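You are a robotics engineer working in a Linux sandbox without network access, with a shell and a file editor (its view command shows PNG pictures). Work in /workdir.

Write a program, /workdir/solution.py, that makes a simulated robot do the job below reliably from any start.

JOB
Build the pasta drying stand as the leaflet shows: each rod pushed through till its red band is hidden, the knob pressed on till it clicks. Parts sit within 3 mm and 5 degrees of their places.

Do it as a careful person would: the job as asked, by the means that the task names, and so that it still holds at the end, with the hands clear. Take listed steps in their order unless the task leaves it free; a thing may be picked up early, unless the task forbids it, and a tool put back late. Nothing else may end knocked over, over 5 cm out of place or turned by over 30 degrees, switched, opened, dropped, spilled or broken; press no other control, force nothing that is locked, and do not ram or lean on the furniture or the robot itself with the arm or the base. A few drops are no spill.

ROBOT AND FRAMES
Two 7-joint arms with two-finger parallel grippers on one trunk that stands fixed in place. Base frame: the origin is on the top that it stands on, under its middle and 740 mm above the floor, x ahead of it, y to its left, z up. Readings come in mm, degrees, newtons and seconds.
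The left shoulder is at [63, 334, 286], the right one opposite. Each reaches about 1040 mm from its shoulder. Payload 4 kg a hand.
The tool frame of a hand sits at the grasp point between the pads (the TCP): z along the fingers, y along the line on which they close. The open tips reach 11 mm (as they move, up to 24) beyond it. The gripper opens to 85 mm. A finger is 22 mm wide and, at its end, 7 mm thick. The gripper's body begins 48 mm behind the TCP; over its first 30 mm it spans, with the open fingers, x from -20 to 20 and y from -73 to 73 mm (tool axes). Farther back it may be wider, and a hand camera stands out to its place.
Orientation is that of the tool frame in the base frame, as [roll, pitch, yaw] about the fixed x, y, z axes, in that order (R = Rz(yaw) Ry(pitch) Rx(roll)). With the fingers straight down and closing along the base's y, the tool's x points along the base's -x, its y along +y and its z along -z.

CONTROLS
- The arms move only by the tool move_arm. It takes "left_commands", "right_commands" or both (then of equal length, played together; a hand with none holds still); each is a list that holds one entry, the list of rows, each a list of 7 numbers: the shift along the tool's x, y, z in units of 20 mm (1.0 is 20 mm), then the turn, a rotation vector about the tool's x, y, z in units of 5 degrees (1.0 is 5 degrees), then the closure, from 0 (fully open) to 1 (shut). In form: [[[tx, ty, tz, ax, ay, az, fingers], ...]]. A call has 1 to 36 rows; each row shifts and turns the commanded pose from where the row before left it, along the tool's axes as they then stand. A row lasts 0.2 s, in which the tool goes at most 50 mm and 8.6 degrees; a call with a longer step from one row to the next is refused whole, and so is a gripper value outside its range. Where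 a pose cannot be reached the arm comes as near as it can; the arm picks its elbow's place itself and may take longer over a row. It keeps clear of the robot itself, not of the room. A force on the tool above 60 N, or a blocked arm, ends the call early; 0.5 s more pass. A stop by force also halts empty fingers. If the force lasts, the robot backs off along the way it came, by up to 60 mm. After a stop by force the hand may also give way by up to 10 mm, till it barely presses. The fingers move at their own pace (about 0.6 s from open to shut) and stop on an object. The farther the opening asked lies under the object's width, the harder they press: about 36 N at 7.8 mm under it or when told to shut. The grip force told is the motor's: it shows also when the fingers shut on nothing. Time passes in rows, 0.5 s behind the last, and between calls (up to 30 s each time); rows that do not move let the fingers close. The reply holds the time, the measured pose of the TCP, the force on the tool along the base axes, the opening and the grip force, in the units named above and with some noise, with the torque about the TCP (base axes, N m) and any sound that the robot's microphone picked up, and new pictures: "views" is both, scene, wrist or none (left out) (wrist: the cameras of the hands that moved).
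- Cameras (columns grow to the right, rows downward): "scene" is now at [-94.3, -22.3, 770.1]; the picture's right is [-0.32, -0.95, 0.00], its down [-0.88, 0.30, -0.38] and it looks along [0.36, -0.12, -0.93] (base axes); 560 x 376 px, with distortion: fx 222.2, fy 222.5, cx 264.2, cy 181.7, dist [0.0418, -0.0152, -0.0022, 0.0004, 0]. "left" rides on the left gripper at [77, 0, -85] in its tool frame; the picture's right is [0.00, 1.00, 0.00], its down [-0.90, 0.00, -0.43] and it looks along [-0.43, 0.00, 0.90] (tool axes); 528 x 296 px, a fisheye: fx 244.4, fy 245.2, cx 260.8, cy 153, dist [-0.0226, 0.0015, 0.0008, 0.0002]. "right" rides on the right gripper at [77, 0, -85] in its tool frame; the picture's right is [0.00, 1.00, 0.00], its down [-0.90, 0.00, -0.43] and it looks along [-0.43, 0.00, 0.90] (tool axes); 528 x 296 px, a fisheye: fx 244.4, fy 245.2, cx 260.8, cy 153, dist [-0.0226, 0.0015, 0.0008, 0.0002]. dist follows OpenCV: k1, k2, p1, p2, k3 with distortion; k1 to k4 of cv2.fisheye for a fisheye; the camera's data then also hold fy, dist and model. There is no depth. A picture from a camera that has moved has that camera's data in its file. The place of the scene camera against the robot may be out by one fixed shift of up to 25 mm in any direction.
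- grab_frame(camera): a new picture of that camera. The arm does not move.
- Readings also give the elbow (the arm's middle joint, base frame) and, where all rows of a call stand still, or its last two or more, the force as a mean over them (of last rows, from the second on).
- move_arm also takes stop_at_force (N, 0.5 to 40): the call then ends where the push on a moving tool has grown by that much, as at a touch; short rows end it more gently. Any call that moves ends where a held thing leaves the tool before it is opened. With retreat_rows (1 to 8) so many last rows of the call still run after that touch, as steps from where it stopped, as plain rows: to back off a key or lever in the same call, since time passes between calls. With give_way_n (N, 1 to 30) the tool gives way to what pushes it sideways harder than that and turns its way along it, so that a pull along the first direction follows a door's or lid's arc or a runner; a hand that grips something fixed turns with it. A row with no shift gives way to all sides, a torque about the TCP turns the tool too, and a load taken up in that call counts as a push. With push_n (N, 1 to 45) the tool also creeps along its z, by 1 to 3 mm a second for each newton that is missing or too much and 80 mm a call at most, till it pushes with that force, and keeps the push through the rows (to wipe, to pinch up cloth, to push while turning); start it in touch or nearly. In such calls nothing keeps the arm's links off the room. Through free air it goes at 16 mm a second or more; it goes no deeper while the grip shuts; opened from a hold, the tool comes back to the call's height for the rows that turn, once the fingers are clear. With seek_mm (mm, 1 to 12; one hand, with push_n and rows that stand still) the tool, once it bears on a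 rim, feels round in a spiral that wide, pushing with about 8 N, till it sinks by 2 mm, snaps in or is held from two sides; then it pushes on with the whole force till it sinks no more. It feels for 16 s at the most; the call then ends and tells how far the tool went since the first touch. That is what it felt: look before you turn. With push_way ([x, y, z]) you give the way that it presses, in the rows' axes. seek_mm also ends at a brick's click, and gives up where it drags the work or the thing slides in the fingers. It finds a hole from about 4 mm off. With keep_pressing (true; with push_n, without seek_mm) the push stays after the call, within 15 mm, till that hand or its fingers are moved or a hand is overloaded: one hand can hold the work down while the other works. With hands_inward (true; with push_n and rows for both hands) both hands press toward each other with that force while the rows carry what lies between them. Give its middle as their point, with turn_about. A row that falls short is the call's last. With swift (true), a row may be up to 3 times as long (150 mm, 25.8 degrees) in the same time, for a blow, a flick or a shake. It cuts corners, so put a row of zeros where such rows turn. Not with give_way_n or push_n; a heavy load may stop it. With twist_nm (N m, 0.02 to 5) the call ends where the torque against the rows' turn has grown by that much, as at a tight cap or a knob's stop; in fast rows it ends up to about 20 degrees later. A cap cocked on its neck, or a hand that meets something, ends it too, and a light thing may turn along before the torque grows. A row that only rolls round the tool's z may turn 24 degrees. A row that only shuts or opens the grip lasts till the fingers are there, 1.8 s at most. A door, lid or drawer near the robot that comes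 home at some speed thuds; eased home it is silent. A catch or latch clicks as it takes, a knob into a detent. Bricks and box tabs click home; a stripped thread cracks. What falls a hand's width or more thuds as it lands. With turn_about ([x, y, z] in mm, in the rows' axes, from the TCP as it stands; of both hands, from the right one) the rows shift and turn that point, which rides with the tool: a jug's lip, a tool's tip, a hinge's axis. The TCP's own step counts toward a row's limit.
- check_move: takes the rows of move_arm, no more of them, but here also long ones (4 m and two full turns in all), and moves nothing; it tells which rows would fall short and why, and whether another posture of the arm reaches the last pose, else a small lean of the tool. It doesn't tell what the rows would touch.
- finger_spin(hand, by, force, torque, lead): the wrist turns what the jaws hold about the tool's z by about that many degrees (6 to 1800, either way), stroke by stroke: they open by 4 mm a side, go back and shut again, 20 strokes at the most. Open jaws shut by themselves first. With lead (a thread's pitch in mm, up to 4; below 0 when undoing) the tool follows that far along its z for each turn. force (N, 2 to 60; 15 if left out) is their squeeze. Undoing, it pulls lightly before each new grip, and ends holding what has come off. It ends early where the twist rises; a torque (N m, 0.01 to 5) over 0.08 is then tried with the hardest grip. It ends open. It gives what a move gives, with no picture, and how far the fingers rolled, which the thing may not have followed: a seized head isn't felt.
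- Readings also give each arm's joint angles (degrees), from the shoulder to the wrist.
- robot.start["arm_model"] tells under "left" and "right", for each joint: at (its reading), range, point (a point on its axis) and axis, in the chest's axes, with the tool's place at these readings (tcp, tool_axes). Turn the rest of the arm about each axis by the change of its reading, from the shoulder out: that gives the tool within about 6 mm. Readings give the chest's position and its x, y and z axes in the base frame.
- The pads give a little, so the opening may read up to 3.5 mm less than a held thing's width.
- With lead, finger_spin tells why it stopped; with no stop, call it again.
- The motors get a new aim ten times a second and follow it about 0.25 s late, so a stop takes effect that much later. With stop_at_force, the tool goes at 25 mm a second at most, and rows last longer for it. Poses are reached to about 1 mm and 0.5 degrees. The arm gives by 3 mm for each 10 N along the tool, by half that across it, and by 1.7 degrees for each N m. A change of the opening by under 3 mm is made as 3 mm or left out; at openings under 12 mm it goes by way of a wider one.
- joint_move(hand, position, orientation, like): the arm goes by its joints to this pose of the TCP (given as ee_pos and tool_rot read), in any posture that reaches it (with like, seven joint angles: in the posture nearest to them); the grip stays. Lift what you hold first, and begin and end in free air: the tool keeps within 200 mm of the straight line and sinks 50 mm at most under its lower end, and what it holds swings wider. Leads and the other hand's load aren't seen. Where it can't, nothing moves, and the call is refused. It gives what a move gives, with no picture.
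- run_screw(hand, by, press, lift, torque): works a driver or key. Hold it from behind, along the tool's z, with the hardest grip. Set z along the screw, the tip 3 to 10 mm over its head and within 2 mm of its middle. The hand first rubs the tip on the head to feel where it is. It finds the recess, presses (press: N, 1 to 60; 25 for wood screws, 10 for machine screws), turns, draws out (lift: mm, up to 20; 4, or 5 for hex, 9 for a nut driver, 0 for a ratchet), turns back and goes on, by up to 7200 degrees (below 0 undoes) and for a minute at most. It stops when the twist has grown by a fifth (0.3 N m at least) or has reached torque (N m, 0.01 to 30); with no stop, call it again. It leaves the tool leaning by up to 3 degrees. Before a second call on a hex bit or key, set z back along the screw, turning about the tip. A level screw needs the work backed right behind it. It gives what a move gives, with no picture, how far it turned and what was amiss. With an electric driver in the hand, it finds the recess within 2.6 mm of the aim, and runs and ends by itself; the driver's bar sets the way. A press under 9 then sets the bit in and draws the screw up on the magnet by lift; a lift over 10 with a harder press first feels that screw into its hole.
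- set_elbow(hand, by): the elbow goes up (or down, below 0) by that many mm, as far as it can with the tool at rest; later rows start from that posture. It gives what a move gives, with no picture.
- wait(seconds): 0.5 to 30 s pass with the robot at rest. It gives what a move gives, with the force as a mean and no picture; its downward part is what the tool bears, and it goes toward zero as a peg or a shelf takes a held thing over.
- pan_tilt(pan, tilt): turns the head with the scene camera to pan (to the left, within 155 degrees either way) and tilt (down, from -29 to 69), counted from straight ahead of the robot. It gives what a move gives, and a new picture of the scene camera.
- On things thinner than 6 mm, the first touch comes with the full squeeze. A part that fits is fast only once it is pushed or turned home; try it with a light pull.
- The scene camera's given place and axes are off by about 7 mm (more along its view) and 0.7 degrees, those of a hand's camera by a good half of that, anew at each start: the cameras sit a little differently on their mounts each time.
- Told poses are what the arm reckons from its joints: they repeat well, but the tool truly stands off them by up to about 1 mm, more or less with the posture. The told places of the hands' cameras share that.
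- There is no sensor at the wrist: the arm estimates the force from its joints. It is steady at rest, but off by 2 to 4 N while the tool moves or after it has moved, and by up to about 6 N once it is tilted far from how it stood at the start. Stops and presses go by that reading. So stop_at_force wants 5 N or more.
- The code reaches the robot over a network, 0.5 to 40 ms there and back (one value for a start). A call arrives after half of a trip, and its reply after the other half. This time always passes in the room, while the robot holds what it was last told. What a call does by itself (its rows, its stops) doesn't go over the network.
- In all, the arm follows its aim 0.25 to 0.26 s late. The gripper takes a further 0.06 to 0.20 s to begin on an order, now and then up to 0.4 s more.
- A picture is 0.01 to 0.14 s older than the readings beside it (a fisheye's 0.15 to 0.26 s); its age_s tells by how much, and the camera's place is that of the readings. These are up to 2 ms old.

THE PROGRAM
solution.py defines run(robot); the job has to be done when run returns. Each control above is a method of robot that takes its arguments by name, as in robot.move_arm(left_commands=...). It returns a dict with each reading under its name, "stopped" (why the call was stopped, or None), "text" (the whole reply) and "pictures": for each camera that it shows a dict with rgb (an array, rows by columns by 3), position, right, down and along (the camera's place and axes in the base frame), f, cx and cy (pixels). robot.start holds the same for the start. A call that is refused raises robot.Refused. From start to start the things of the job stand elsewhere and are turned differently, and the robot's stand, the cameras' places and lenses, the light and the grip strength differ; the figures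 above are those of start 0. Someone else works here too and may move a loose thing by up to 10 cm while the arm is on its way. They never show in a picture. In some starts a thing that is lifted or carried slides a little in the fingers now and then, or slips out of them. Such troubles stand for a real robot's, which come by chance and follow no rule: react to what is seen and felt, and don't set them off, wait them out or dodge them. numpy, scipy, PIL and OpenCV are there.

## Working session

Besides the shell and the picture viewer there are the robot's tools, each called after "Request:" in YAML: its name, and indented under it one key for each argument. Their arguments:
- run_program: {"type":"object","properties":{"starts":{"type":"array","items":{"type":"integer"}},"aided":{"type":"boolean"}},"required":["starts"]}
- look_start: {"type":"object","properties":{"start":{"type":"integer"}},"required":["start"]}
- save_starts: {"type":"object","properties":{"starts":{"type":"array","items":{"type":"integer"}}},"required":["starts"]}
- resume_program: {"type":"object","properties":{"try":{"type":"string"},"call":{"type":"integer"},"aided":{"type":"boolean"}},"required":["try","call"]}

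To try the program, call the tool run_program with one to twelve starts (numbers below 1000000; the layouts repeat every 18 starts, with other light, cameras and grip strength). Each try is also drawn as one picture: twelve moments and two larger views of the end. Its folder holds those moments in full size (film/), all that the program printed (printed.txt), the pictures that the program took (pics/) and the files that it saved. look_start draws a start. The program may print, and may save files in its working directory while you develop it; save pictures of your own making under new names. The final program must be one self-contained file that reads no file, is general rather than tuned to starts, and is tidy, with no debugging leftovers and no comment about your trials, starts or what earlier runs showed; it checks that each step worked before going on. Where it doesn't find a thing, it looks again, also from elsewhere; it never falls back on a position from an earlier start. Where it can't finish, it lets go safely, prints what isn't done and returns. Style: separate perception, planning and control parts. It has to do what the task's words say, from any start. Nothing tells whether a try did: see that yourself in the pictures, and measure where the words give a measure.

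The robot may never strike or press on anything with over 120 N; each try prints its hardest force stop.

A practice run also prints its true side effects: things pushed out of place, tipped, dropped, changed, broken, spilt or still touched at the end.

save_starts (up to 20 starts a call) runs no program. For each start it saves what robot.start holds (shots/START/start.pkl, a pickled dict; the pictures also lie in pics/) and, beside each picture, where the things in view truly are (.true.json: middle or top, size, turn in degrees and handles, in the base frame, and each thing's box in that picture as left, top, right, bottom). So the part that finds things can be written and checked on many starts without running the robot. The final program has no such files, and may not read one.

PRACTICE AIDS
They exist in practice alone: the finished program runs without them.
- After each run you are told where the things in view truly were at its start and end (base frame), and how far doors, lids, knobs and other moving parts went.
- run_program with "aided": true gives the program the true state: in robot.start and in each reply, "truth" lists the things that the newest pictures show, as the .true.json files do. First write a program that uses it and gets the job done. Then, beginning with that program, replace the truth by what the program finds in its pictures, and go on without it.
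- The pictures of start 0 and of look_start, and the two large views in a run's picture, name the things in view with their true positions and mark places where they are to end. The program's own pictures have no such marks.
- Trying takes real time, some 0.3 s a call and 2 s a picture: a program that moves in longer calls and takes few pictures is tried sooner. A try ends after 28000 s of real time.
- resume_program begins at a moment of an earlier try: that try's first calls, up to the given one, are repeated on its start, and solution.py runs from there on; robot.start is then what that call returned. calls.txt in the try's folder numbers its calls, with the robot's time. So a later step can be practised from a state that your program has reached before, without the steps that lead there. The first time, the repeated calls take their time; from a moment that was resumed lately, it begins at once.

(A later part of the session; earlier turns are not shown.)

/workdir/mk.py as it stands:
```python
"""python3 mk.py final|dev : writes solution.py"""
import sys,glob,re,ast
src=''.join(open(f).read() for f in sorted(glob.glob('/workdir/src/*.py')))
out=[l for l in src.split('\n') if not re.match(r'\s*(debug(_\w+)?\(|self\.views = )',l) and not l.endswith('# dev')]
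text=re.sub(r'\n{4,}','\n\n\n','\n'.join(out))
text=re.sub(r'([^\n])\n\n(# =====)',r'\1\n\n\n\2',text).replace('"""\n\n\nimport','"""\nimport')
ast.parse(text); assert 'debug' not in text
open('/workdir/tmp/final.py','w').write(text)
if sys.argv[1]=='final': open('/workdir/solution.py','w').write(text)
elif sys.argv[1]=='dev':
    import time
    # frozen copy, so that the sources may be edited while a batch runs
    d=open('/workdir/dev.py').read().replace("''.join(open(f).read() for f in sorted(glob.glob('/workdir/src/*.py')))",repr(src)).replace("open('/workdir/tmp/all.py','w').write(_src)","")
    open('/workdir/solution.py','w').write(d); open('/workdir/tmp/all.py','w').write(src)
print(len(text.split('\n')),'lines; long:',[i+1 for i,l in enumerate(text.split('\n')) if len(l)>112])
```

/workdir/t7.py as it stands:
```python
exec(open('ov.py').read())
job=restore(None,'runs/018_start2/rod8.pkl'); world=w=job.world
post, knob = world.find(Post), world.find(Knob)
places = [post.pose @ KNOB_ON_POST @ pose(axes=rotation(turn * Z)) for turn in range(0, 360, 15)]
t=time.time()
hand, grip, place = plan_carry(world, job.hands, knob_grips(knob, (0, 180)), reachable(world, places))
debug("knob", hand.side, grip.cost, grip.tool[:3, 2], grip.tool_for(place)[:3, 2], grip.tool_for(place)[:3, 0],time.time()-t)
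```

```bash
cd /workdir; sed -n 420,790p src/h_job.py
```

```text
            if space.hand_gap(tool)[0] < -3 or hand.slide(shifted(tool, height * Z), speed=40, rest=2):
                raise Trouble(f"the {part.name} cannot be brought to its place as it is held")
            if reach > 3:
                views = [*views, self.rig.other(hand).picture()]
        self.views = views
        return tool

    def raise_post(self):
        world = self.world
        lower, upper, post = world.the(LowerBar), world.the(UpperBar), world.the(Post)
        hand, _, place = self.pick_for_stand(Post)
        on_upper = inverse(upper.pose) @ place
        self.go(hand, *placing(place @ inverse(post.pose)), rest=2)
        for _ in range(3):
            views = [self.check_hold(hand),
                     *self.look_from_two_sides(hand, place[:3, 3] + 45 * Z, (35, 45), (200, 230))]
            tool = self.line_up(hand, views, {lower: FLAT, upper: FLAT}, lambda: upper.pose @ on_upper,
                                Post.TENON + 5)
            hand.slide(shifted(tool, -3 * Z), speed=10, stop_at_force=12, rest=2)
            debug(" seated", hand.pose[2, 3] - tool[2, 3], hand.force)
            if hand.pose[2, 3] - tool[2, 3] < 3.5:
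                self.let_go(hand, 62, 70)
                post.pose = upper.pose @ on_upper
                world.add(post)
                world.settle_stand()
                self.measure_post([each.picture() for each in self.hands], [3, 3, 0.5, 0.3, 0.3, 4], 5.0)
                return
            hand.slide(shifted(tool, LIFT * Z), speed=30, rest=2)
        raise Trouble("the post does not go into its mortise")

    def measure_post(self, views, slack, reach):
        """Measures the post of the stand; the other parts are taken to follow it.

        Edges in the background can lead a wide search astray, so a narrow one is made as well.
        """
        world = self.world
        post = world.the(Post)
        fits = [Fit({copy.copy(post): slack}, views, each, among=world.built[3:]) for each in (reach, 2.8)]
        fit = max(fits, key=lambda fit: fit.share(*fit.parts))
        seen, = fit.parts
        debug(" post", seen.centre - post.centre, d6(seen.pose @ inverse(post.pose))[3:], sup(fit, seen))
        if fit.share(seen, RIM) < 0.35 or fit.share(seen, HOLLOW) < 0.35:
            raise Trouble("the post does not stand where it should")
        world.move_stand(post, seen.pose)

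    def turn_stand(self, hole, turn):
        """The left hand takes the post above a hole, turns the stand and keeps hold of it.

        The rods lie loose in their holes and creep when the stand is jolted, so it goes gently.
        """
        world, hand = self.world, self.left
        post = world.the(Post)
        path = choose_hold(world, hand, hole, turn)
        debug("steady", turn, path[1][:3, 3], azimuth_of(-path[3][:3, 2]), path[3][2, 2])
        hand.set_opening(HOLD_OPENING, 0)
        self.go(hand, *path, rest=2)
        hold = inverse(path[1]) @ post.pose
        self.measure_post([hand.picture()], [4, 4, 0.5, 0.2, 0.2, 5], 7.0)
        tool = post.pose @ inverse(hold)
        self.get_ready(hand, backed(tool, 55), tool)
        if hand.slide(backed(tool, 25), speed=80) or not hand.feel_to(tool, 6):
            hand.slide(backed(tool, 55))
            raise Trouble("the fingers met something at the post")
        hand.squeeze_gently(post)
        hand.steadying = True
        if not hand.holds(post):
            raise Trouble("the fingers missed the post")
        hold, turn = inverse(hand.pose) @ post.pose, np.clip(turn_needed(world, hole), turn - 6, turn + 6)
        drift = np.clip((world.site - post.centre) * [0.5, 0.5, 0], -1, 1)
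        shares = np.sin(np.linspace(0, np.pi / 2, 2 + int(min(abs(turn) / 0.8, 32)))[1:]) ** 2
        stopped = hand.play([shifted(turned(tool, share * turn * Z, post.centre), share * drift)
                             for share in shares], rest=2)
        world.move_stand(post, hand.pose @ hold)
        if stopped:
            raise Trouble("the stand does not turn")
        self.measure_post([hand.picture()], [2, 2, 1, 0.5, 0.5, 4], 4.0)

    def steady_post(self, hole):
        """Turns the stand, in stages, till this hole faces the right hand, and holds it there."""
        for _ in range(5):
            self.turn_stand(hole, np.clip(turn_needed(self.world, hole), -32, 32))
            if abs(turn_needed(self.world, hole)) < 7:
                return
            self.release_post()
        raise Trouble("the stand does not turn")

    def rod_pose(self, hole, distance, rise=0.0):
        """The tool pose that has the carried rod so far out of its place in the hole."""
        seat = self.world.the(Post).pose @ hole
        outward = entry_side(seat, entry_azimuth(self.world))
        return threaded(seat[:3, 3] + distance * outward + rise * Z, outward, self.right.part.pose)

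    def rod_way(self, hole):
        """The tool's poses: before the hole and above it, level with it, through it, and away."""
        return [self.rod_pose(hole, *place) for place in ((215, 42), (200, 0), (-8, 0), (0, 80))]

    def measure_rod(self, views, reach):
        """Measures the carried rod together with the post."""
        world, rod = self.world, self.right.part
        post = world.the(Post)
        seen, before = copy.copy(post), rod.pose
        fit = Fit({seen: [1.5, 1.5, 1, 0.4, 0.4, 1], rod: held_slack(rod)}, views, reach,
                  among=[seen, rod, *world.built[3:]])
        debug(" rod", d6(rod.pose @ inverse(before)), sup(fit, rod), "|", sup(fit, seen))
        world.move_stand(post, seen.pose)
        return fit.share(rod) > 0.45

    def thread_rod(self, hole):
        """Brings the carried rod's tip through the hole."""
        hand, rod = self.right, self.right.part
        for attempt in range(3):
            if attempt:
                hand.slide(self.rod_way(hole)[0], speed=100, rest=2)
            views = [self.check_hold(hand), self.left.picture()]
            try_pivots(rod, views[1:], np.arange(-24, 24.1, 0.75))
            seen = self.measure_rod(views, 5.0)
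            if seen:
                self.get_ready(hand, *self.rod_way(hole))
            for distance in (200, 177):
                if seen:
                    hand.slide(self.rod_pose(hole, distance), speed=60, rest=2)
                    views.append(self.left.picture())
                    seen = self.measure_rod(views, 3.0)
            self.views = views
            if not seen:
                continue
            hand.slide(self.rod_pose(hole, 174), speed=20)
            if not (hand.slide(self.rod_pose(hole, 158), speed=8, stop_at_force=6)
                    or hand.slide(self.rod_pose(hole, 90), speed=25, stop_at_force=9, rest=2)):
                self.world.the(Post).filled += 1
                if self.measure_rod([hand.picture(), self.left.picture()], 4.0):
                    return
                self.world.the(Post).filled -= 1
            hand.slide(self.rod_pose(hole, 200), speed=25)
        raise Trouble("the rod does not go into its hole")

    def hide_band(self, seat, outward, home):
        """Pushes the rod till its band peeps out of the far side, and draws it back by as much.

        home is the tool pose that is thought to centre the rod; returns the true one.
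        """
        hand = self.right
        for _ in range(3):
            for overshoot in (6, 13, 20):
                hand.feel_to(shifted(home, -overshoot * outward), 12, rest=2)
                red = band_showing(self.left.picture(), seat, -outward)
                debug(" peep", red, (hand.pose[:3, 3] - home[:3, 3]) @ outward, hand.force)
                if red is None or red > 3:
                    break
            if red and red > 3:
                home = shifted(home, ((hand.pose[:3, 3] - home[:3, 3]) @ outward + red - Rod.SLIVER) * outward)
            hand.settle_at(home, outward)
            red = band_showing(self.left.picture(), seat, -outward)
            debug(" sliver", red)
            if red is None or 0.35 < red < 2.1:
                break
        return home

    def centre_rod(self, hole):
        """Pushes the rod on till its band is hidden, and lets go of it."""
        world, hand, rod = self.world, self.right, self.right.part
        seat = world.the(Post).pose @ hole
        outward, home = entry_side(seat, entry_azimuth(world)), self.rod_pose(hole, 0)
        world.add(rod)
        for attempt in range(3):
            if attempt:
                hand.slide(backed(home, 25), speed=80)
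                hand.feel_to(home, 6)
                hand.squeeze(rod)
            home = self.hide_band(seat[:3, 3], outward, home)
            self.let_go(hand, 30, 80)
            red = band_showing(self.left.picture(), seat[:3, 3], -outward)
            debug(" band", red)
            if red is None or red < 2.7:
                return

    def add_rod(self):
        world = self.world
        hole = Post.holes[len(world.built) - 3]
        self.clear_site()
        self.steady_post(hole)
        if world.tried or plan_assembly(world, world.loose_ones(Rod)) is None:
            self.release_post()     # the left arm may be in the way
        self.pick_for_stand(Rod)
        self.go(self.right, *self.rod_way(hole), rest=2)
        if not self.left.steadying:
            self.steady_post(hole)
        self.thread_rod(hole)
        self.centre_rod(hole)
        self.release_post()

    def measure_rods(self, views):
        """Measures the rods of the stand.  Returns how far each is off centre, or NaN if it is unseen."""
        world = self.world
        rods, among, fan = world.all_of(Rod), world.built[2:], Fan(world.the(Post).pose)
        Fit({fan: FLAT}, views, 14.0)
        debug(" fan", d6(inverse(world.the(Post).pose) @ fan.pose))
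        world.move_stand(world.the(Post), fan.pose)
        fit = Fit(dict.fromkeys(rods, SEATED), views, 6.0, among=among)
        for rod in rods:
            if shift := lengthwise_shift(rod, views, among):
                rod.pose = rod.pose @ pose(shift * Z)
                fit = Fit(dict.fromkeys(rods, SEATED), views, 4.0, among=among)
        self.views = views
        debug("rods", rod_offsets(rods), [sup(fit, rod) for rod in rods])
        return np.where([fit.support[rod][TIP, 1] > 2 for rod in rods], rod_offsets(rods), np.nan)

    def shift_rod(self, rod, distance):
        """Takes a rod of the stand by an end and slides it along its z."""
        plan = plan_carry(self.world, self.hands, rod_end_grips(rod))
        if plan is None:
            raise Trouble("no hand can get at a rod that is off centre")
        hand, grip, _ = plan
        tool, axis = grip.tool, rod.pose[:3, 2]
        debug("shift", hand.side, rod.centre, distance, grip.cost, grip.opening, tool[:3, 2])
        self.world.tried.append(tool)
        hand.set_opening(grip.opening, 0)
        self.go(hand, *picking(tool))
        if not hand.slide(backed(tool, 28), speed=80, rest=1) and hand.feel_to(tool, 6, rest=2):
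            hand.squeeze_gently(rod)
            if hand.holds(rod):
                hand.settle_at(shifted(hand.pose, distance * axis), axis)
            hand.set_opening(grip.opening)
        hand.slide(backed(hand.aim, HOVER), speed=80)

    def true_rods(self):
        """Checks from above that each rod is still centred, and shifts those that have crept."""
        world, views = self.world, []
        for elevation in (80, 68, 80, 68, 80):
            world.settle_stand()
            for hand in self.hands:
                hand.set_opening(OPEN, 0)
                views += filter(None, [self.look(hand, views_of_fan(world, hand, elevation), 1.0)])
            offsets = self.measure_rods(views) if views else np.full(len(Post.holes), np.nan)
            if (np.abs(offsets) < CREEP).all():
                self.centred = True
                return
            for rod, offset in zip(world.all_of(Rod), offsets):
                if abs(offset) >= CREEP:
                    self.shift_rod(rod, -offset)
                    views = []
        raise Trouble("the rods cannot all be seen to be centred")

    def press(self, hand, tool):
        """Presses down from this tool pose, a little more each time.  Returns whether it clicked."""
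        clicks, idle = self.rig.clicks, hand.force[2]
        for depth in range(2, 26, 2):
            stopped = hand.slide(shifted(tool, -depth * Z), speed=8, stop_at_force=30, rest=2)
            debug("  press", depth, hand.force[2] - idle, hand.pose[2, 3] - tool[2, 3])
            if self.rig.clicks > clicks or stopped or hand.force[2] - idle > 38:
                break
            if tool[2, 3] - hand.pose[2, 3] > 9:
                break
        hand.slide(shifted(hand.aim, (hand.pose[2, 3] - hand.aim[2, 3]) * Z), speed=25, rest=1)
        return self.rig.clicks > clicks

    def fit_knob(self):
        world = self.world
        post, knob = world.the(Post), world.the(Knob)
        hand, _, place = self.pick_for_stand(Knob)

        def seat():
            return frame(apply(post.pose, KNOB_ON_POST[:3, 3]), Z, (hand.pose @ knob.pose)[:3, 0])

        space = world.space(hand, without=[knob, post], alone=True)
        ways = (placing(place @ pose(axes=rotation(turn * Z)) @ inverse(knob.pose))
                for turn in sorted(range(-180, 180, 15), key=abs))
        if not any(space.hand_gap(way).min() > 0 and self.try_to_go(hand, *way, rest=2) for way in ways):
            raise Trouble("the knob cannot be brought to the post as it is held")
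        for _ in range(3):
            hand.slide(shifted(seat() @ inverse(knob.pose), 34 * Z), speed=40, rest=2)
            views = [self.check_hold(hand),
                     *self.look_from_two_sides(hand, place[:3, 3] - 5 * Z, (15, 28), (170, 200))]
            try_pivots(knob, views[1:], np.arange(-36, 37, 3))
            tool = self.line_up(hand, views, {post: [3, 3, 1, 0.2, 0.2, 0.5]}, seat, Post.PIN + 5)
            hand.slide(shifted(tool, 6 * Z), speed=8, stop_at_force=8, rest=2)
            debug(" on pin", hand.pose[2, 3] - tool[2, 3], hand.force)
            if hand.pose[2, 3] - tool[2, 3] < 9.5:
                self.clicked = self.press(hand, hand.aim)
                self.let_go(hand, 60, 70)
                world.add(knob)
                world.settle_stand()
                self.centred = False
                return
        hand.slide(shifted(hand.aim, 40 * Z), speed=40)
        raise Trouble("the knob does not go onto its pin")

    def click_knob(self):
        """Presses on the knob's top with shut fingers; in a grip it may slide before it clicks."""
        top = self.world.the(Knob).centre + (Knob.RADIUS + finger_reach(0)) * Z
        for hand, turn in itertools.product(self.hands, (0, 90, -90, 180)):
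            tool = frame(top, -Z, heading(azimuth_of(top - hand.chain.shoulder) + turn))
            if self.try_to_go(hand, shifted(tool, 45 * Z), tool):
                hand.set_opening(0, 4)
                hand.slide(shifted(tool, 12 * Z), speed=60)
                hand.slide(shifted(tool, -2 * Z), speed=8, stop_at_force=6)
                self.clicked = self.press(hand, hand.aim)
                hand.slide(shifted(tool, 45 * Z), speed=60)
                break
        if not self.clicked:
            raise Trouble("the knob does not click")

    def next_step(self, attempts):
        """The step that is due, or None.  The knob doesn't wait for rods that will not be centred."""
        count = len(self.world.built)
        steps = [self.lay_lower_bar, self.lay_upper_bar, self.raise_post, *[self.add_rod] * len(Post.holes)]
        if count < len(steps):
            return steps[count]
        if count > len(steps) and not self.clicked:
            return self.click_knob
        if not self.centred and attempts[count, self.true_rods] < 2:
            return self.true_rods
        return self.fit_knob if count == len(steps) else None

    def build(self):
        """Does the steps in their order.  After a trouble it lets go, looks again and goes on."""
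        world, attempts, informed = self.world, collections.Counter(), False
        while True:
            try:
                if not informed:
                    attempts[len(world.built), self.search] += 1
                    self.survey() if world.site is None else self.search()
                    informed = True
                count, step = len(world.built), self.next_step(attempts)
                if step is None:
                    return
                attempts[count, step] += 1
                step()
                debug_step(self)
                world.tried = world.tried if len(world.built) == count else []
            except (Trouble, ValueError) as trouble:
                print(f"At step {len(world.built) + 1}: {trouble}.")
                debug_trouble(self)
                informed = False
                self.free_hands()
                if attempts[len(world.built), self.search] >= 12:
                    return

    def finish(self):
        """Takes the hands away and tells what isn't done."""
        world, faults = self.world, []
        self.free_hands()
        for hand in self.hands:
            with contextlib.suppress(Trouble):
                self.park(hand, spheres_along(world.capsules()))
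        for kind, count in KIT.items():
            lacking = count - sum(type(part) is kind for part in world.built)
            if lacking:
                faults.append(f"{kind.name}: {lacking} of {count} not fitted")
        if not self.centred:
            faults.append("the rods were not all seen to be centred")
        if not self.clicked:
            faults.append("the knob has not clicked")
        print("Not done: " + "; ".join(faults) + "." if faults else "The stand is built.")


def run(robot):
    builder = Builder(robot)
    try:
        builder.build()
    finally:
        builder.finish()
```

```bash
cd /workdir; grep -n "class Ground" -A95 src/c3_find.py | head -150; grep -n "class Raster" -A45 src/c3_find.py src/c1_view.py src/c2_fit.py| head -70; ls; nproc
```

```text
64:class Ground:
65-    """The table: where it is, what is bare, and where something bulky stands."""
66-
67-    def __init__(self, views=()):
68-        self.to_upright = Raster.distance(Raster.places[..., 0] < 80)
69-        self.to_fixture = np.zeros(Raster.SHAPE, np.float32)
70-        if views:
71-            self.find_table(views)
72-
73-    def find_table(self, views):
74-        self.bare = np.zeros(Raster.SHAPE, bool)
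75-        for view in views:
76-            pixels, quality = from_above(view, 4.0)
77-            self.bare |= (quality > 0) & (view.sample(view.table, pixels) > 0.6)
78-        wide = Raster.grown(Raster.grown(self.bare, -8), 8)
79-        labels, _ = ndimage.label(Raster.grown(wide, 30))
80-        wide &= labels == np.bincount(labels[wide]).argmax()
81-        hull = cv2.convexHull(np.argwhere(wide)[:, ::-1].astype(np.int32))
82-        self.top = cv2.fillConvexPoly(np.zeros(Raster.SHAPE, np.uint8), hull, 1) > 0
83-        self.bulky = Raster.grown(Raster.grown(~self.bare, -75), 75)
84-        self.area = self.top & ~self.bulky
85-        self.find_uprights()
86-
87-    def find_uprights(self):
88-        """Takes all that is bulky for tall; but the hand may stand out a little over the table's sides."""
89-        ahead = Raster.places[..., 0]
90-        overhang = Raster.grown(self.top, 55) & ~self.top & (ahead > 80)
91-        upright = self.bulky & (ahead < ahead[self.top].max() - 60) & ~overhang & ~Raster.under(BASES, 45)
92-        self.to_upright = Raster.distance(Raster.grown(Raster.grown(upright, -30), 30))
93-
94-    def find_fixtures(self, views, parts):
95-        """Marks the brown rack and cradle, which the parts hide in places."""
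96-        brown = (mosaic(views, "brown", 15.0)[0] > 0.5) & Raster.grown(self.area, -9)
97-        brown &= ~Raster.under(BASES, 15)
98-        for part in parts:
99-            brown &= ~Raster.under(part.capsules_at(part.pose), 1 if isinstance(part, (Rod, Post)) else 9)
100-        brown = ndimage.binary_opening(brown, np.ones((2, 2)))
101-        labels, count = ndimage.label(Raster.grown(brown, 24))
102-        fixtures = np.zeros(Raster.SHAPE, np.uint8)
103-        for label in range(1, count + 1):
104-            cells = np.argwhere(brown & (labels == label))
105-            if len(cells) >= 10:
106-                cv2.fillConvexPoly(fixtures, cv2.convexHull(np.int32(cells[:, ::-1])), 1)
107-        self.to_fixture = Raster.distance(fixtures > 0)
108-        cradle = [part.capsules_at(part.pose)[0] for part in parts if isinstance(part, Post)]
109-        self.to_border = Raster.distance((fixtures > 0) | ~self.area | Raster.under(BASES)
110-                                         | Raster.under(cradle, 8))
111-
112-    def gaps(self, centres, radii):
113-        """How far spheres are from the fixtures and from anything upright."""
114-        return np.minimum(*(np.hypot(Raster.at(beside, centres), np.maximum(centres[..., 2] - top, 0))
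115-                            for beside, top in ((self.to_fixture, 26), (self.to_upright, 285)))) - radii
116-
117-
118-def template_peaks(image, ground, length, width, count):
119-    """Centres and azimuths of the places that look most like a strip of this size."""
120-    half = int((length / 2 + 15) / Raster.CELL)
121-    offsets = Raster.CELL * (np.moveaxis(np.indices((2 * half + 1,) * 2), 0, -1) - half)
122-    azimuths = np.arange(0, 180, 3)
123-    scores = []
124-    for azimuth in azimuths:
125-        along, across = (np.abs(offsets @ heading(azimuth + turn)[:2]) for turn in (0, 90))
126-        body = (along < length / 2 - 3) & (across < width / 2 - 2)
127-        flank = (along < length / 2) & (np.abs(across - width / 2 - 7) < 4)
128-        tip = (np.abs(along - length / 2 - 9) < 5) & (across < width / 2)
129-        kernel = body / body.sum() - 0.5 * flank / flank.sum() - 0.2 * tip / tip.sum()
130-        scores.append(cv2.filter2D(image, -1, np.float32(kernel), borderType=cv2.BORDER_CONSTANT))
131-    best, turns = np.max(scores, axis=0) * ground.area, azimuths[np.argmax(scores, axis=0)]
132-    for _ in range(count):
133-        for cell in peaks_of(best, 0.4, 0, 1):
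134-            centre, run = np.r_[Raster.places[cell], 0], heading(turns[cell]) * length / 2
135-            best[Raster.under([[*centre - run, *centre + run, 28]])] = 0
136-            yield Raster.places[cell], turns[cell]
137-
138-
139-def peaks_of(scores, least, spacing, count):
140-    scores = scores.copy()
141-    for _ in range(count):
142-        cell = np.unravel_index(scores.argmax(), scores.shape)
143-        if scores[cell] < least:
144-            return
145-        yield cell
146-        scores[np.linalg.norm(Raster.places - Raster.places[cell], axis=-1) < spacing] = 0
147-
148-
149-def looks(views, material, points):
150-    """A material's mean over sets of points (the last axis but one) in the views that show them."""
151-    total = weight = 0
152-    for view in views:
153-        pixels = view.project(points)
154-        seen = view.sample(view.clear, pixels) * (200 / np.linalg.norm(points - view.eye, axis=-1)) ** 4
155-        image = view.rgb[..., 1].copy() if material == "light" else getattr(view, material)
156-        total, weight = total + (seen * view.sample(image, pixels)).sum(-1), weight + seen.sum(-1)
157-    return total / (weight + 1e-6)
158-
159-
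src/c3_find.py:10:class Raster:
src/c3_find.py-11-    """A grid of cells over the table and its surroundings."""
src/c3_find.py-12-
src/c3_find.py-13-    CELL = 3.0
src/c3_find.py-14-    ORIGIN = np.array([-240.0, -990.0])
src/c3_find.py-15-    SHAPE = (300, 610)
src/c3_find.py-16-    places = ORIGIN + CELL * np.moveaxis(np.indices(SHAPE), 0, -1)
src/c3_find.py-17-
src/c3_find.py-18-    @classmethod
src/c3_find.py-19-    def at(cls, image, points):
src/c3_find.py-20-        cells = np.moveaxis((np.asarray(points)[..., :2] - cls.ORIGIN) / cls.CELL, -1, 0)
src/c3_find.py-21-        values = ndimage.map_coordinates(image, cells.reshape(2, -1), order=1, mode="nearest")
src/c3_find.py-22-        return values.reshape(cells.shape[1:])
src/c3_find.py-23-
src/c3_find.py-24-    @classmethod
src/c3_find.py-25-    def distance(cls, mask):
src/c3_find.py-26-        """How far each cell is from the mask."""
src/c3_find.py-27-        if not mask.any():
src/c3_find.py-28-            return np.full(cls.SHAPE, 1e3, np.float32)
src/c3_find.py-29-        return cls.CELL * cv2.distanceTransform(np.uint8(~mask), cv2.DIST_L2, 5)
src/c3_find.py-30-
src/c3_find.py-31-    @classmethod
src/c3_find.py-32-    def grown(cls, mask, by):
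src/c3_find.py-33-        return cls.distance(mask) <= by if by > 0 else cls.distance(~mask) > -by
src/c3_find.py-34-
src/c3_find.py-35-    @classmethod
src/c3_find.py-36-    def under(cls, capsules, margin=0.0):
src/c3_find.py-37-        """The cells under these capsules."""
src/c3_find.py-38-        mask = np.zeros(cls.SHAPE, np.uint8)
src/c3_find.py-39-        for capsule in np.reshape(capsules, (-1, 7)):
src/c3_find.py-40-            ends = [np.round((capsule[i:i + 2] - cls.ORIGIN) / cls.CELL)[::-1].astype(int)
src/c3_find.py-41-                    for i in (0, 3)]
src/c3_find.py-42-            cv2.line(mask, *ends, 1, max(1, round(2 * (capsule[6] + margin) / cls.CELL)))
src/c3_find.py-43-        return mask > 0
src/c3_find.py-44-
src/c3_find.py-45-
src/c3_find.py-46-def from_above(view, height):
src/c3_find.py-47-    """Pixels of the raster's cells at this height, and how well the view shows each."""
src/c3_find.py-48-    points = np.insert(Raster.places, 2, height, axis=-1)
src/c3_find.py-49-    pixels, rays = view.project(points), view.eye - points
src/c3_find.py-50-    steepness = rays[..., 2] / np.linalg.norm(rays, axis=-1)
src/c3_find.py-51-    return pixels, view.sample(view.clear, pixels) * (steepness > 0.42) * steepness ** 8
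src/c3_find.py-52-
src/c3_find.py-53-
src/c3_find.py-54-def mosaic(views, material, height):
src/c3_find.py-55-    """A material's map at this height, from the steepest views; and which cells were seen."""
__pycache__
c1.py
cn.py
data.py
dev.py
ed.py
fake.py
fuzz.py
lib0.py
m1.py
m2.py
meas.py
mk.py
mont.py
ov.py
pc.py
pics
pk.py
runs
shots
sm.py
solution.py
src
src_v1
src_v2
src_v3
src_v4
src_v5
src_v6
start0
t1.py
t10.py
t11.py
t12.py
t13.py
t14.py
t2.py
t3.py
t4.py
t5.py
t6.py
t7.py
t8.py
t9.py
tmp
tr.py
tr2.py
v1.py
2
```

```bash
cd /workdir; python3 mk.py dev >/dev/null; cat fake.py | head -120; cp tmp/final_v6.py solution.py
```

```text
# kinematic stand-in for the robot: tests planning and control flow, with perfect perception
src=open('/workdir/dev.py').read(); exec(src)
VERB=False
class Refused(Exception): pass
class FakeRobot:
    Refused=Refused
    def __init__(s,n):
        s.start=pickle.load(open(f'shots/{n}/start.pkl','rb')); s.r={k:v for k,v in s.start.items() if k!='pictures'}
        s.ch={k:Chain(s.start,k) for k in ('left','right')}; s.q={k:np.array(s.start[k+'_joint angles'],float) for k in s.ch}
        s.T={k:s.ch[k].forward(s.q[k])[0] for k in s.ch}; s.w={k:85. for k in s.ch}; s.t=0; s.calls=0; s.pics=0; s.swings=0; s.job=None; s.low=[]
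        s.start=s.reply()
    def reply(s,stopped=None):
        r=dict(s.r); s.calls+=1
        for k in s.ch:
            r[k+'_ee_pos']=s.T[k][:3,3]; r[k+'_tool_rot']=roll_pitch_yaw(s.T[k][:3,:3]); r[k+'_joint angles']=s.q[k]; r[k+'_gripper_width']=s.w[k]
        r['stopped']=stopped; r['text']=''; r['time']=round(s.t,1); return r
    def move_arm(s,**k):
        side='left' if 'left_commands' in k else 'right'; stopped=None
        for row in k[side+'_commands'][0]:
            assert np.linalg.norm(row[:3])<=2.5 and np.linalg.norm(row[3:6])<=1.72,row
            T=s.T[side]@pose(np.array(row[:3])*20,rotation(np.array(row[3:6])*5)); q=s.ch[side].follow(s.q[side],T)
            if q is None or s.ch[side].room(q)<0: stopped='short'; break
            s.T[side],s.q[side]=T,q; s.t+=0.2; s.w[side]=85*(1-row[6])
        s.t+=0.5; r=s.reply(stopped)
        if k.get('stop_at_force',0)>20: r['text']='heard: snap'
        return r
    def joint_move(s,hand,position,orientation,like):
        T=pose(position,Rotation.from_euler('xyz',orientation,degrees=True).as_matrix()); q=s.ch[hand].follow(np.array(like),T)
        s.t+=np.abs(q-s.q[hand]).max()/20+0.5; s.T[hand],s.q[hand]=T,q; s.swings+=1; return s.reply()
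class FakeFit:
    def __init__(s,slack,views,*a,**k): s.parts=list(slack); s.support={p:np.full((5,2),20.) for p in slack}
    def share(s,*a): return 0.9
def fake_picture(h):
    h.rig.robot.pics+=1; return types.SimpleNamespace(eye=(h.pose@CAMERA)[:3,3],tools={x.side:x.pose for x in h.rig.hands},camera=h.camera)
Fit=FakeFit; Hand.picture=fake_picture; Hand.holds=lambda s,p: True
lengthwise_shift=lambda *a:0.0; try_pivots=lambda *a:None; band_showing=lambda *a:None; best_views=lambda v,*a:v
def _sq(s,p): s.set_opening(p.width,4)
Hand.squeeze=_sq
debug_step=lambda j:None
def debug_trouble(j):
    if VERB: traceback.print_exc()
_debug=debug
def debug(*a):
    if VERB or a[0] in ('site','aside') or a[0]=='take' and (a[1]!='rod' or a[4]>8): _debug('  ',*a)
def fake_job(n):
    R=FakeRobot(n); job=Builder(R); w=job.world
    P,g=pickle.load(open(f'tmp/world{n}.pkl','rb'))
    def survey():
        job.overview(); w.ground.__dict__.update(g); w.ground.find_uprights(); w.loose=[globals()[k](T) for k,T in P]
        w.ground.to_border=Raster.distance((w.ground.to_fixture==0)|~w.ground.area|Raster.under(BASES)|Raster.under(w.the(Post).capsules_at(w.the(Post).pose)[0],8))
    job.survey=survey; job.search=job.overview
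    return job
if __name__=='__main__':
  VERB='-v' in sys.argv
  for n in [int(a) for a in sys.argv[1:] if a!='-v']:
    job=fake_job(n); t0=time.time(); print('LAYOUT',n); job.build(); job.finish(); R=job.rig.robot
    print('  time',round(R.t),'calls',R.calls,'pics',R.pics,'swings',R.swings,'cpu',round(time.time()-t0))
```

```bash
cd /workdir; ls runs | tail -3; ls runs/*055* ; cat mk.py; cat ed.py; cat tmp/zs.sh
```

```text
055_start228
055_start234
055_start252
runs/055_start218:
calls.txt
film
film.png
pics
printed.txt
solution.py

runs/055_start219:
calls.txt
film
film.png
pics
printed.txt
solution.py

runs/055_start220:
calls.txt
film
film.png
pics
printed.txt
solution.py

runs/055_start221:
calls.txt
film
film.png
pics
printed.txt
solution.py

runs/055_start222:
calls.txt
film
film.png
pics
printed.txt
solution.py

runs/055_start223:
calls.txt
film
film.png
pics
printed.txt
solution.py

runs/055_start224:
calls.txt
film
film.png
pics
printed.txt
solution.py

runs/055_start225:
calls.txt
film
film.png
pics
printed.txt
solution.py

runs/055_start226:
calls.txt
film
film.png
pics
printed.txt
solution.py

runs/055_start228:
calls.txt
film
film.png
pics
printed.txt
solution.py

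runs/055_start234:
calls.txt
film
film.png
pics
printed.txt
solution.py

runs/055_start252:
calls.txt
film
film.png
pics
printed.txt
solution.py
"""python3 mk.py final|dev : writes solution.py"""
import sys,glob,re,ast
src=''.join(open(f).read() for f in sorted(glob.glob('/workdir/src/*.py')))
out=[l for l in src.split('\n') if not re.match(r'\s*(debug(_\w+)?\(|self\.views = )',l) and not l.endswith('# dev')]
text=re.sub(r'\n{4,}','\n\n\n','\n'.join(out))
text=re.sub(r'([^\n])\n\n(# =====)',r'\1\n\n\n\2',text).replace('"""\n\n\nimport','"""\nimport')
ast.parse(text); assert 'debug' not in text
open('/workdir/tmp/final.py','w').write(text)
if sys.argv[1]=='final': open('/workdir/solution.py','w').write(text)
elif sys.argv[1]=='dev':
    import time
    # frozen copy, so that the sources may be edited while a batch runs
    d=open('/workdir/dev.py').read().replace("''.join(open(f).read() for f in sorted(glob.glob('/workdir/src/*.py')))",repr(src)).replace("open('/workdir/tmp/all.py','w').write(_src)","")
    open('/workdir/solution.py','w').write(d); open('/workdir/tmp/all.py','w').write(src)
print(len(text.split('\n')),'lines; long:',[i+1 for i,l in enumerate(text.split('\n')) if len(l)>112])
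def sub(f,a,b,n=1):
    s=open(f).read(); assert s.count(a)>=1,(f,a); open(f,'w').write(s.replace(a,b) if n==0 else s.replace(a,b,n))
def cut(f,a,b,new):
    s=open(f).read(); i=s.index(a); j=s.index(b,i) if b else len(s); open(f,'w').write(s[:i]+new+s[j:])
A='src/a_head.py'; B='src/b_parts.py'; V='src/c1_view.py'; F='src/c2_fit.py'; D='src/c3_find.py'
K='src/d_kin.py'; S='src/e_space.py'; H='src/g_hand.py'; P='src/f_plan.py'; J='src/h_job.py'
cat tmp/za.txt tmp/zb.txt | grep -v -E "HEARD" | uniq | awk '/^SEED/{if(b)printf "%s",t; t="";b=0} {t=t $0 "\n"} /Not done|Traceback/{b=1} /At step/{if($0 !~ /moved\.$/) b=1} END{if(b)printf "%s",t}' | cut -c1-190; grep -c "stand is built" tmp/za.txt tmp/zb.txt; grep -c "Not done" tmp/za.txt tmp/zb.txt
```

```bash
cd /workdir; cat runs/055_start252/printed.txt | head; grep -n -i -E "left the|slip|thud" runs/055_start252/calls.txt | head; OMP_NUM_THREADS=1 timeout 560 python3 tmp/t7.py 0 1 2 3 4 5 > tmp/o1.txt & OMP_NUM_THREADS=1 timeout 560 python3 tmp/t7.py 6 7 8 9 10 11 > tmp/o2.txt; wait; cat tmp/o1.txt tmp/o2.txt
```

```text
At step 8: the rod did not come along.
At step 11: the right arm was stopped on its way (stopped in row 16 (right hand): the held thing left the tool; the commanded pose is now the measured one).
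At step 12: a rod is missing.
At step 12: a rod is missing.
At step 12: a rod is missing.
At step 12: a rod is missing.
At step 12: a rod is missing.
At step 12: a rod is missing.
At step 12: a rod is missing.
At step 12: a rod is missing.
0 table x< 531.0 y -876.0 417.0 site [ 366. -165.] rows 296 out 23 <60 35 zmax 458.0 t 732 p2:-126 r3:-6
1 table x< 483.0 y -633.0 663.0 site [240.   6.] rows 348 out 19 <60 34 zmax 420.0 t 726 u1:-160 k12:23
2 table x< 531.0 y -873.0 417.0 site [309. -96.] rows 264 out 7 <60 18 zmax 463.0 t 671 k0:33 k12:-26
3 table x< 531.0 y -879.0 417.0 site [243. -81.] rows 258 out 7 <60 13 zmax 481.0 t 658 k12:-48
4 table x< 435.0 y -876.0 417.0 site [282. -90.] rows 333 out 28 <60 100 zmax 624.0 t 710 r0:-17 p2:-225 r3:41 r4:53 r5:41 r6:41 r7:41 r8:36 r9:37 r10:24 r11:21
5 table x< 483.0 y -777.0 516.0 site [306. -18.] rows 246 out 17 <60 51 zmax 579.0 t 690 r4:51 r5:51 r8:45 r9:44 r10:51 r11:42 k12:-110
[1745  101  251  414]
6 table x< 435.0 y -825.0 468.0 site [282. -90.] rows 287 out 13 <60 60 zmax 443.0 t 687 r3:50 r4:41 r5:41 r6:41 r7:41 r8:36 r9:35 r10:35 r11:41 k12:-60
7 table x< 435.0 y -876.0 417.0 site [ 279. -120.] rows 299 out 31 <60 98 zmax 463.0 t 685 l0:-24 r3:58 r4:33 r5:49 r8:48 r9:47 r10:47 r11:46 k12:-89
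8 table x< 480.0 y -876.0 414.0 site [ 330. -201.] rows 263 out 0 <60 8 zmax 442.0 t 698 k12:6
9 table x< 483.0 y -630.0 663.0 site [294. -21.] rows 308 out 45 <60 78 zmax 528.0 t 709 p2:-164 r3:57 r4:57 r5:57 r6:57 r8:57 r9:57 r10:-80 r11:50 k12:-31
10 table x< 435.0 y -873.0 417.0 site [279. -90.] rows 355 out 56 <60 118 zmax 463.0 t 761 k0:51 r0:-108 r3:-193 r4:43 r5:43 r6:43 r7:55 r8:43 r9:38 r10:38 r11:32 k12:-97
11 table x< 435.0 y -876.0 420.0 site [282. -99.] rows 270 out 14 <60 91 zmax 465.0 t 659 r3:45 r4:25 r5:41 r6:45 r7:45 r8:40 r9:39 r10:29 r11:25 k12:-22
[1782  159  453  665]
```

View /workdir/runs/055_start252/film.png

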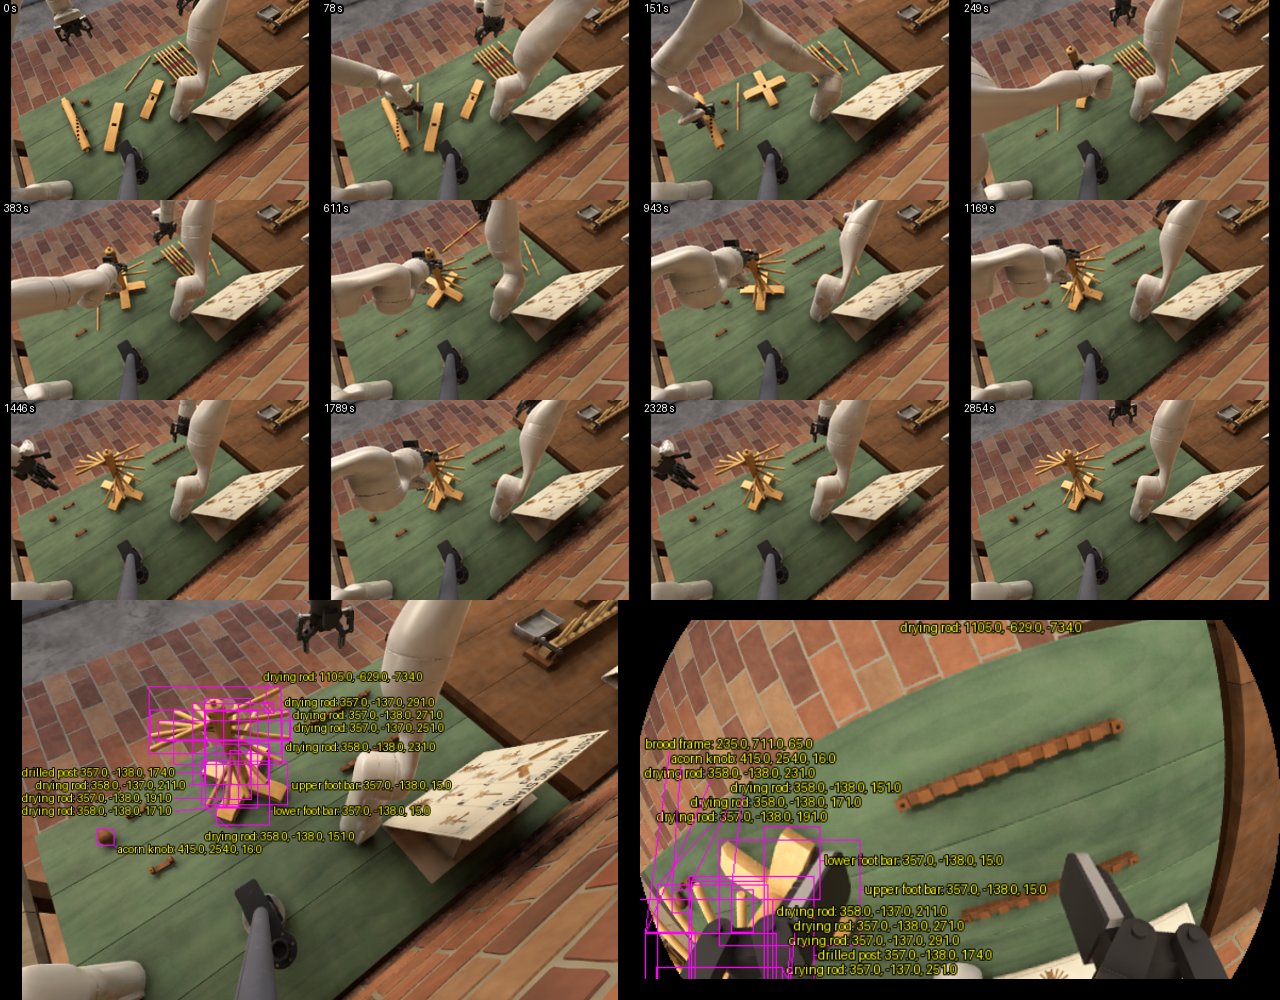

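```bash
cd /workdir; awk '{print}' runs/055_start252/calls.txt | cut -c1-220 | awk '$0 ~ /6[01][0-9]\.[0-9]/' | head -20; grep -h "left the tool\|slipped\|did not come" runs/05[0-5]*/printed.txt | cut -c1-150 | sort | uniq -c
```

```text
335 600.5 s move_arm
336 602.9 s move_arm
337 611.0 s move_arm
338 611.9 s move_arm
339 612.0 s grab_frame
340 613.1 s move_arm
341 614.6 s move_arm
342 615.6 s move_arm
343 616.8 s move_arm
344 618.1 s move_arm
345 619.3 s move_arm
807 1602.3 s joint_move
808 1605.0 s joint_move
809 1605.9 s move_arm
810 1606.0 s grab_frame
811 1612.5 s move_arm
812 1612.6 s grab_frame
1174 2604.7 s move_arm
1175 2605.6 s move_arm
1176 2605.7 s grab_frame
      1 At step 10: the right arm was stopped on its way (stopped in row 12 (right hand): the held thing left the tool; the commanded pose is now the measured
      1 At step 11: the right arm was stopped on its way (stopped in row 16 (right hand): the held thing left the tool; the commanded pose is now the measured
      1 At step 11: the rod did not come along.
      1 At step 13: the left arm was stopped on its way (stopped (left hand): the held thing left the tool; the commanded pose is now the measured one).
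      1 At step 1: the left arm was stopped on its way (stopped in row 9 (left hand): the held thing left the tool; the commanded pose is now the measured one
      1 At step 4: the rod did not come along.
      1 At step 6: the rod did not come along.
      1 At step 8: the right arm was stopped on its way (stopped in row 10 (right hand): the held thing left the tool; the commanded pose is now the measured 
      1 At step 8: the right arm was stopped on its way (stopped in row 14 (right hand): the held thing left the tool; the commanded pose is now the measured 
      3 At step 8: the rod did not come along.
```

```bash
cd /workdir; ls runs/055_start252/film; cat tmp/pl.py
```

```text
00_0s.png
01_78s.png
02_151s.png
03_249s.png
04_383s.png
05_611s.png
06_943s.png
07_1169s.png
08_1446s.png
09_1789s.png
10_2328s.png
11_2854s.png
import glob,os,sys,json
run=sys.argv[1]; a,b=map(float,sys.argv[2:4])
calls=[l.split() for l in open(f'runs/{run}/calls.txt')]
g=[c for c in calls if c[-1]=='grab_frame']
pics=sorted((os.path.basename(f)[:-4] for f in glob.glob(f'runs/{run}/pics/*.png') if not os.path.basename(f).startswith('000')),key=lambda n:int(n.split('_')[0]))
for c,p in zip(g,pics):
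    if a<float(c[1])<b: print(f'{p}@{c[0]}/{float(c[1]):.0f}s',[round(x) for x in json.load(open(f'runs/{run}/pics/{p}.json'))['position']],end='; ')
```

```bash
cd /workdir; python3 tmp/pl.py 055_start252 560 800; echo; sed -n 325,400p runs/055_start252/calls.txt | tr '\n' ';'
```

```text
362_left@321/564s [264, -85, 276]; 370_right@328/583s [172, 107, 199]; 376_right@334/591s [174, 103, 173]; 382_left@339/612s [229, -62, 311]; 392_left@349/622s [265, -85, 276]; 393_right@350/622s [466, -553, 376]; 394_left@351/623s [265, -85, 276]; 396_right@353/624s [468, -550, 380]; 397_left@354/624s [265, -85, 276]; 399_left@356/626s [265, -85, 276]; 401_left@358/628s [265, -85, 275]; 405_right@362/635s [436, -431, 336]; 406_left@363/635s [265, -85, 275]; 408_left@365/640s [265, -85, 275]; 410_left@367/642s [265, -85, 275]; 414_left@370/645s [265, -85, 275]; 418_left@374/651s [208, -114, 330]; 428_left@384/667s [264, -85, 296]; 430_right@386/671s [531, -657, 207]; 437_right@392/678s [530, -659, 184]; 439_right@394/683s [470, -551, 396]; 440_left@395/683s [264, -85, 296]; 442_left@397/685s [264, -85, 296]; 444_left@399/687s [264, -85, 296]; 448_right@403/694s [438, -433, 354]; 449_left@404/694s [264, -85, 296]; 451_left@406/699s [264, -85, 296]; 454_left@409/702s [264, -85, 296]; 457_left@412/705s [264, -85, 296]; 461_left@416/711s [206, -115, 351]; 472_left@426/727s [263, -83, 316]; 474_right@428/731s [122, -600, 207]; 480_right@434/739s [125, -598, 182]; 482_right@436/743s [465, -546, 417]; 483_left@437/744s [263, -82, 316]; 485_left@439/745s [263, -82, 316]; 487_left@441/747s [263, -82, 316]; 492_right@445/754s [432, -427, 370]; 493_left@446/754s [263, -82, 316]; 495_left@448/759s [263, -82, 316]; 498_left@451/762s [263, -82, 316]; 501_left@454/765s [263, -82, 316]; 505_left@458/771s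 [204, -112, 362]; 515_left@468/786s [261, -81, 328]; 517_right@470/790s [535, -593, 215]; 524_right@476/798s [535, -592, 191]; 
325 579.0 s joint_move;326 581.5 s joint_move;327 583.2 s move_arm;328 583.2 s grab_frame;329 585.1 s move_arm;330 586.8 s move_arm;331 588.6 s move_arm;332 589.5 s move_arm;333 591.0 s move_arm;334 591.1 s grab_frame;335 600.5 s move_arm;336 602.9 s move_arm;337 611.0 s move_arm;338 611.9 s move_arm;339 612.0 s grab_frame;340 613.1 s move_arm;341 614.6 s move_arm;342 615.6 s move_arm;343 616.8 s move_arm;344 618.1 s move_arm;345 619.3 s move_arm;346 620.0 s move_arm;347 621.3 s move_arm;348 622.4 s move_arm;349 622.5 s grab_frame;350 622.5 s grab_frame;351 622.8 s grab_frame;352 624.2 s move_arm;353 624.2 s grab_frame;354 624.5 s grab_frame;355 626.5 s move_arm;356 626.5 s grab_frame;357 628.0 s move_arm;358 628.0 s grab_frame;359 629.0 s move_arm;360 631.5 s move_arm;361 635.2 s move_arm;362 635.3 s grab_frame;363 635.4 s grab_frame;364 640.4 s move_arm;365 640.5 s grab_frame;366 641.8 s move_arm;367 641.9 s grab_frame;368 643.4 s move_arm;369 645.2 s move_arm;370 645.2 s grab_frame;371 646.6 s move_arm;372 648.1 s move_arm;373 651.4 s move_arm;374 651.4 s grab_frame;375 652.4 s move_arm;376 654.0 s move_arm;377 655.1 s move_arm;378 656.4 s move_arm;379 657.6 s move_arm;380 658.8 s move_arm;381 659.6 s move_arm;382 660.8 s move_arm;383 666.8 s move_arm;384 666.8 s grab_frame;385 670.9 s move_arm;386 670.9 s grab_frame;387 672.5 s move_arm;388 674.3 s move_arm;389 676.0 s move_arm;390 676.9 s move_arm;391 678.5 s move_arm;392 678.5 s grab_frame;393 682.9 s move_arm;394 682.9 s grab_frame;395 683.1 s grab_frame;396 685.2 s move_arm;397 685.3 s grab_frame;398 686.8 s move_arm;399 686.8 s grab_frame;400 687.8 s move_arm;
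```

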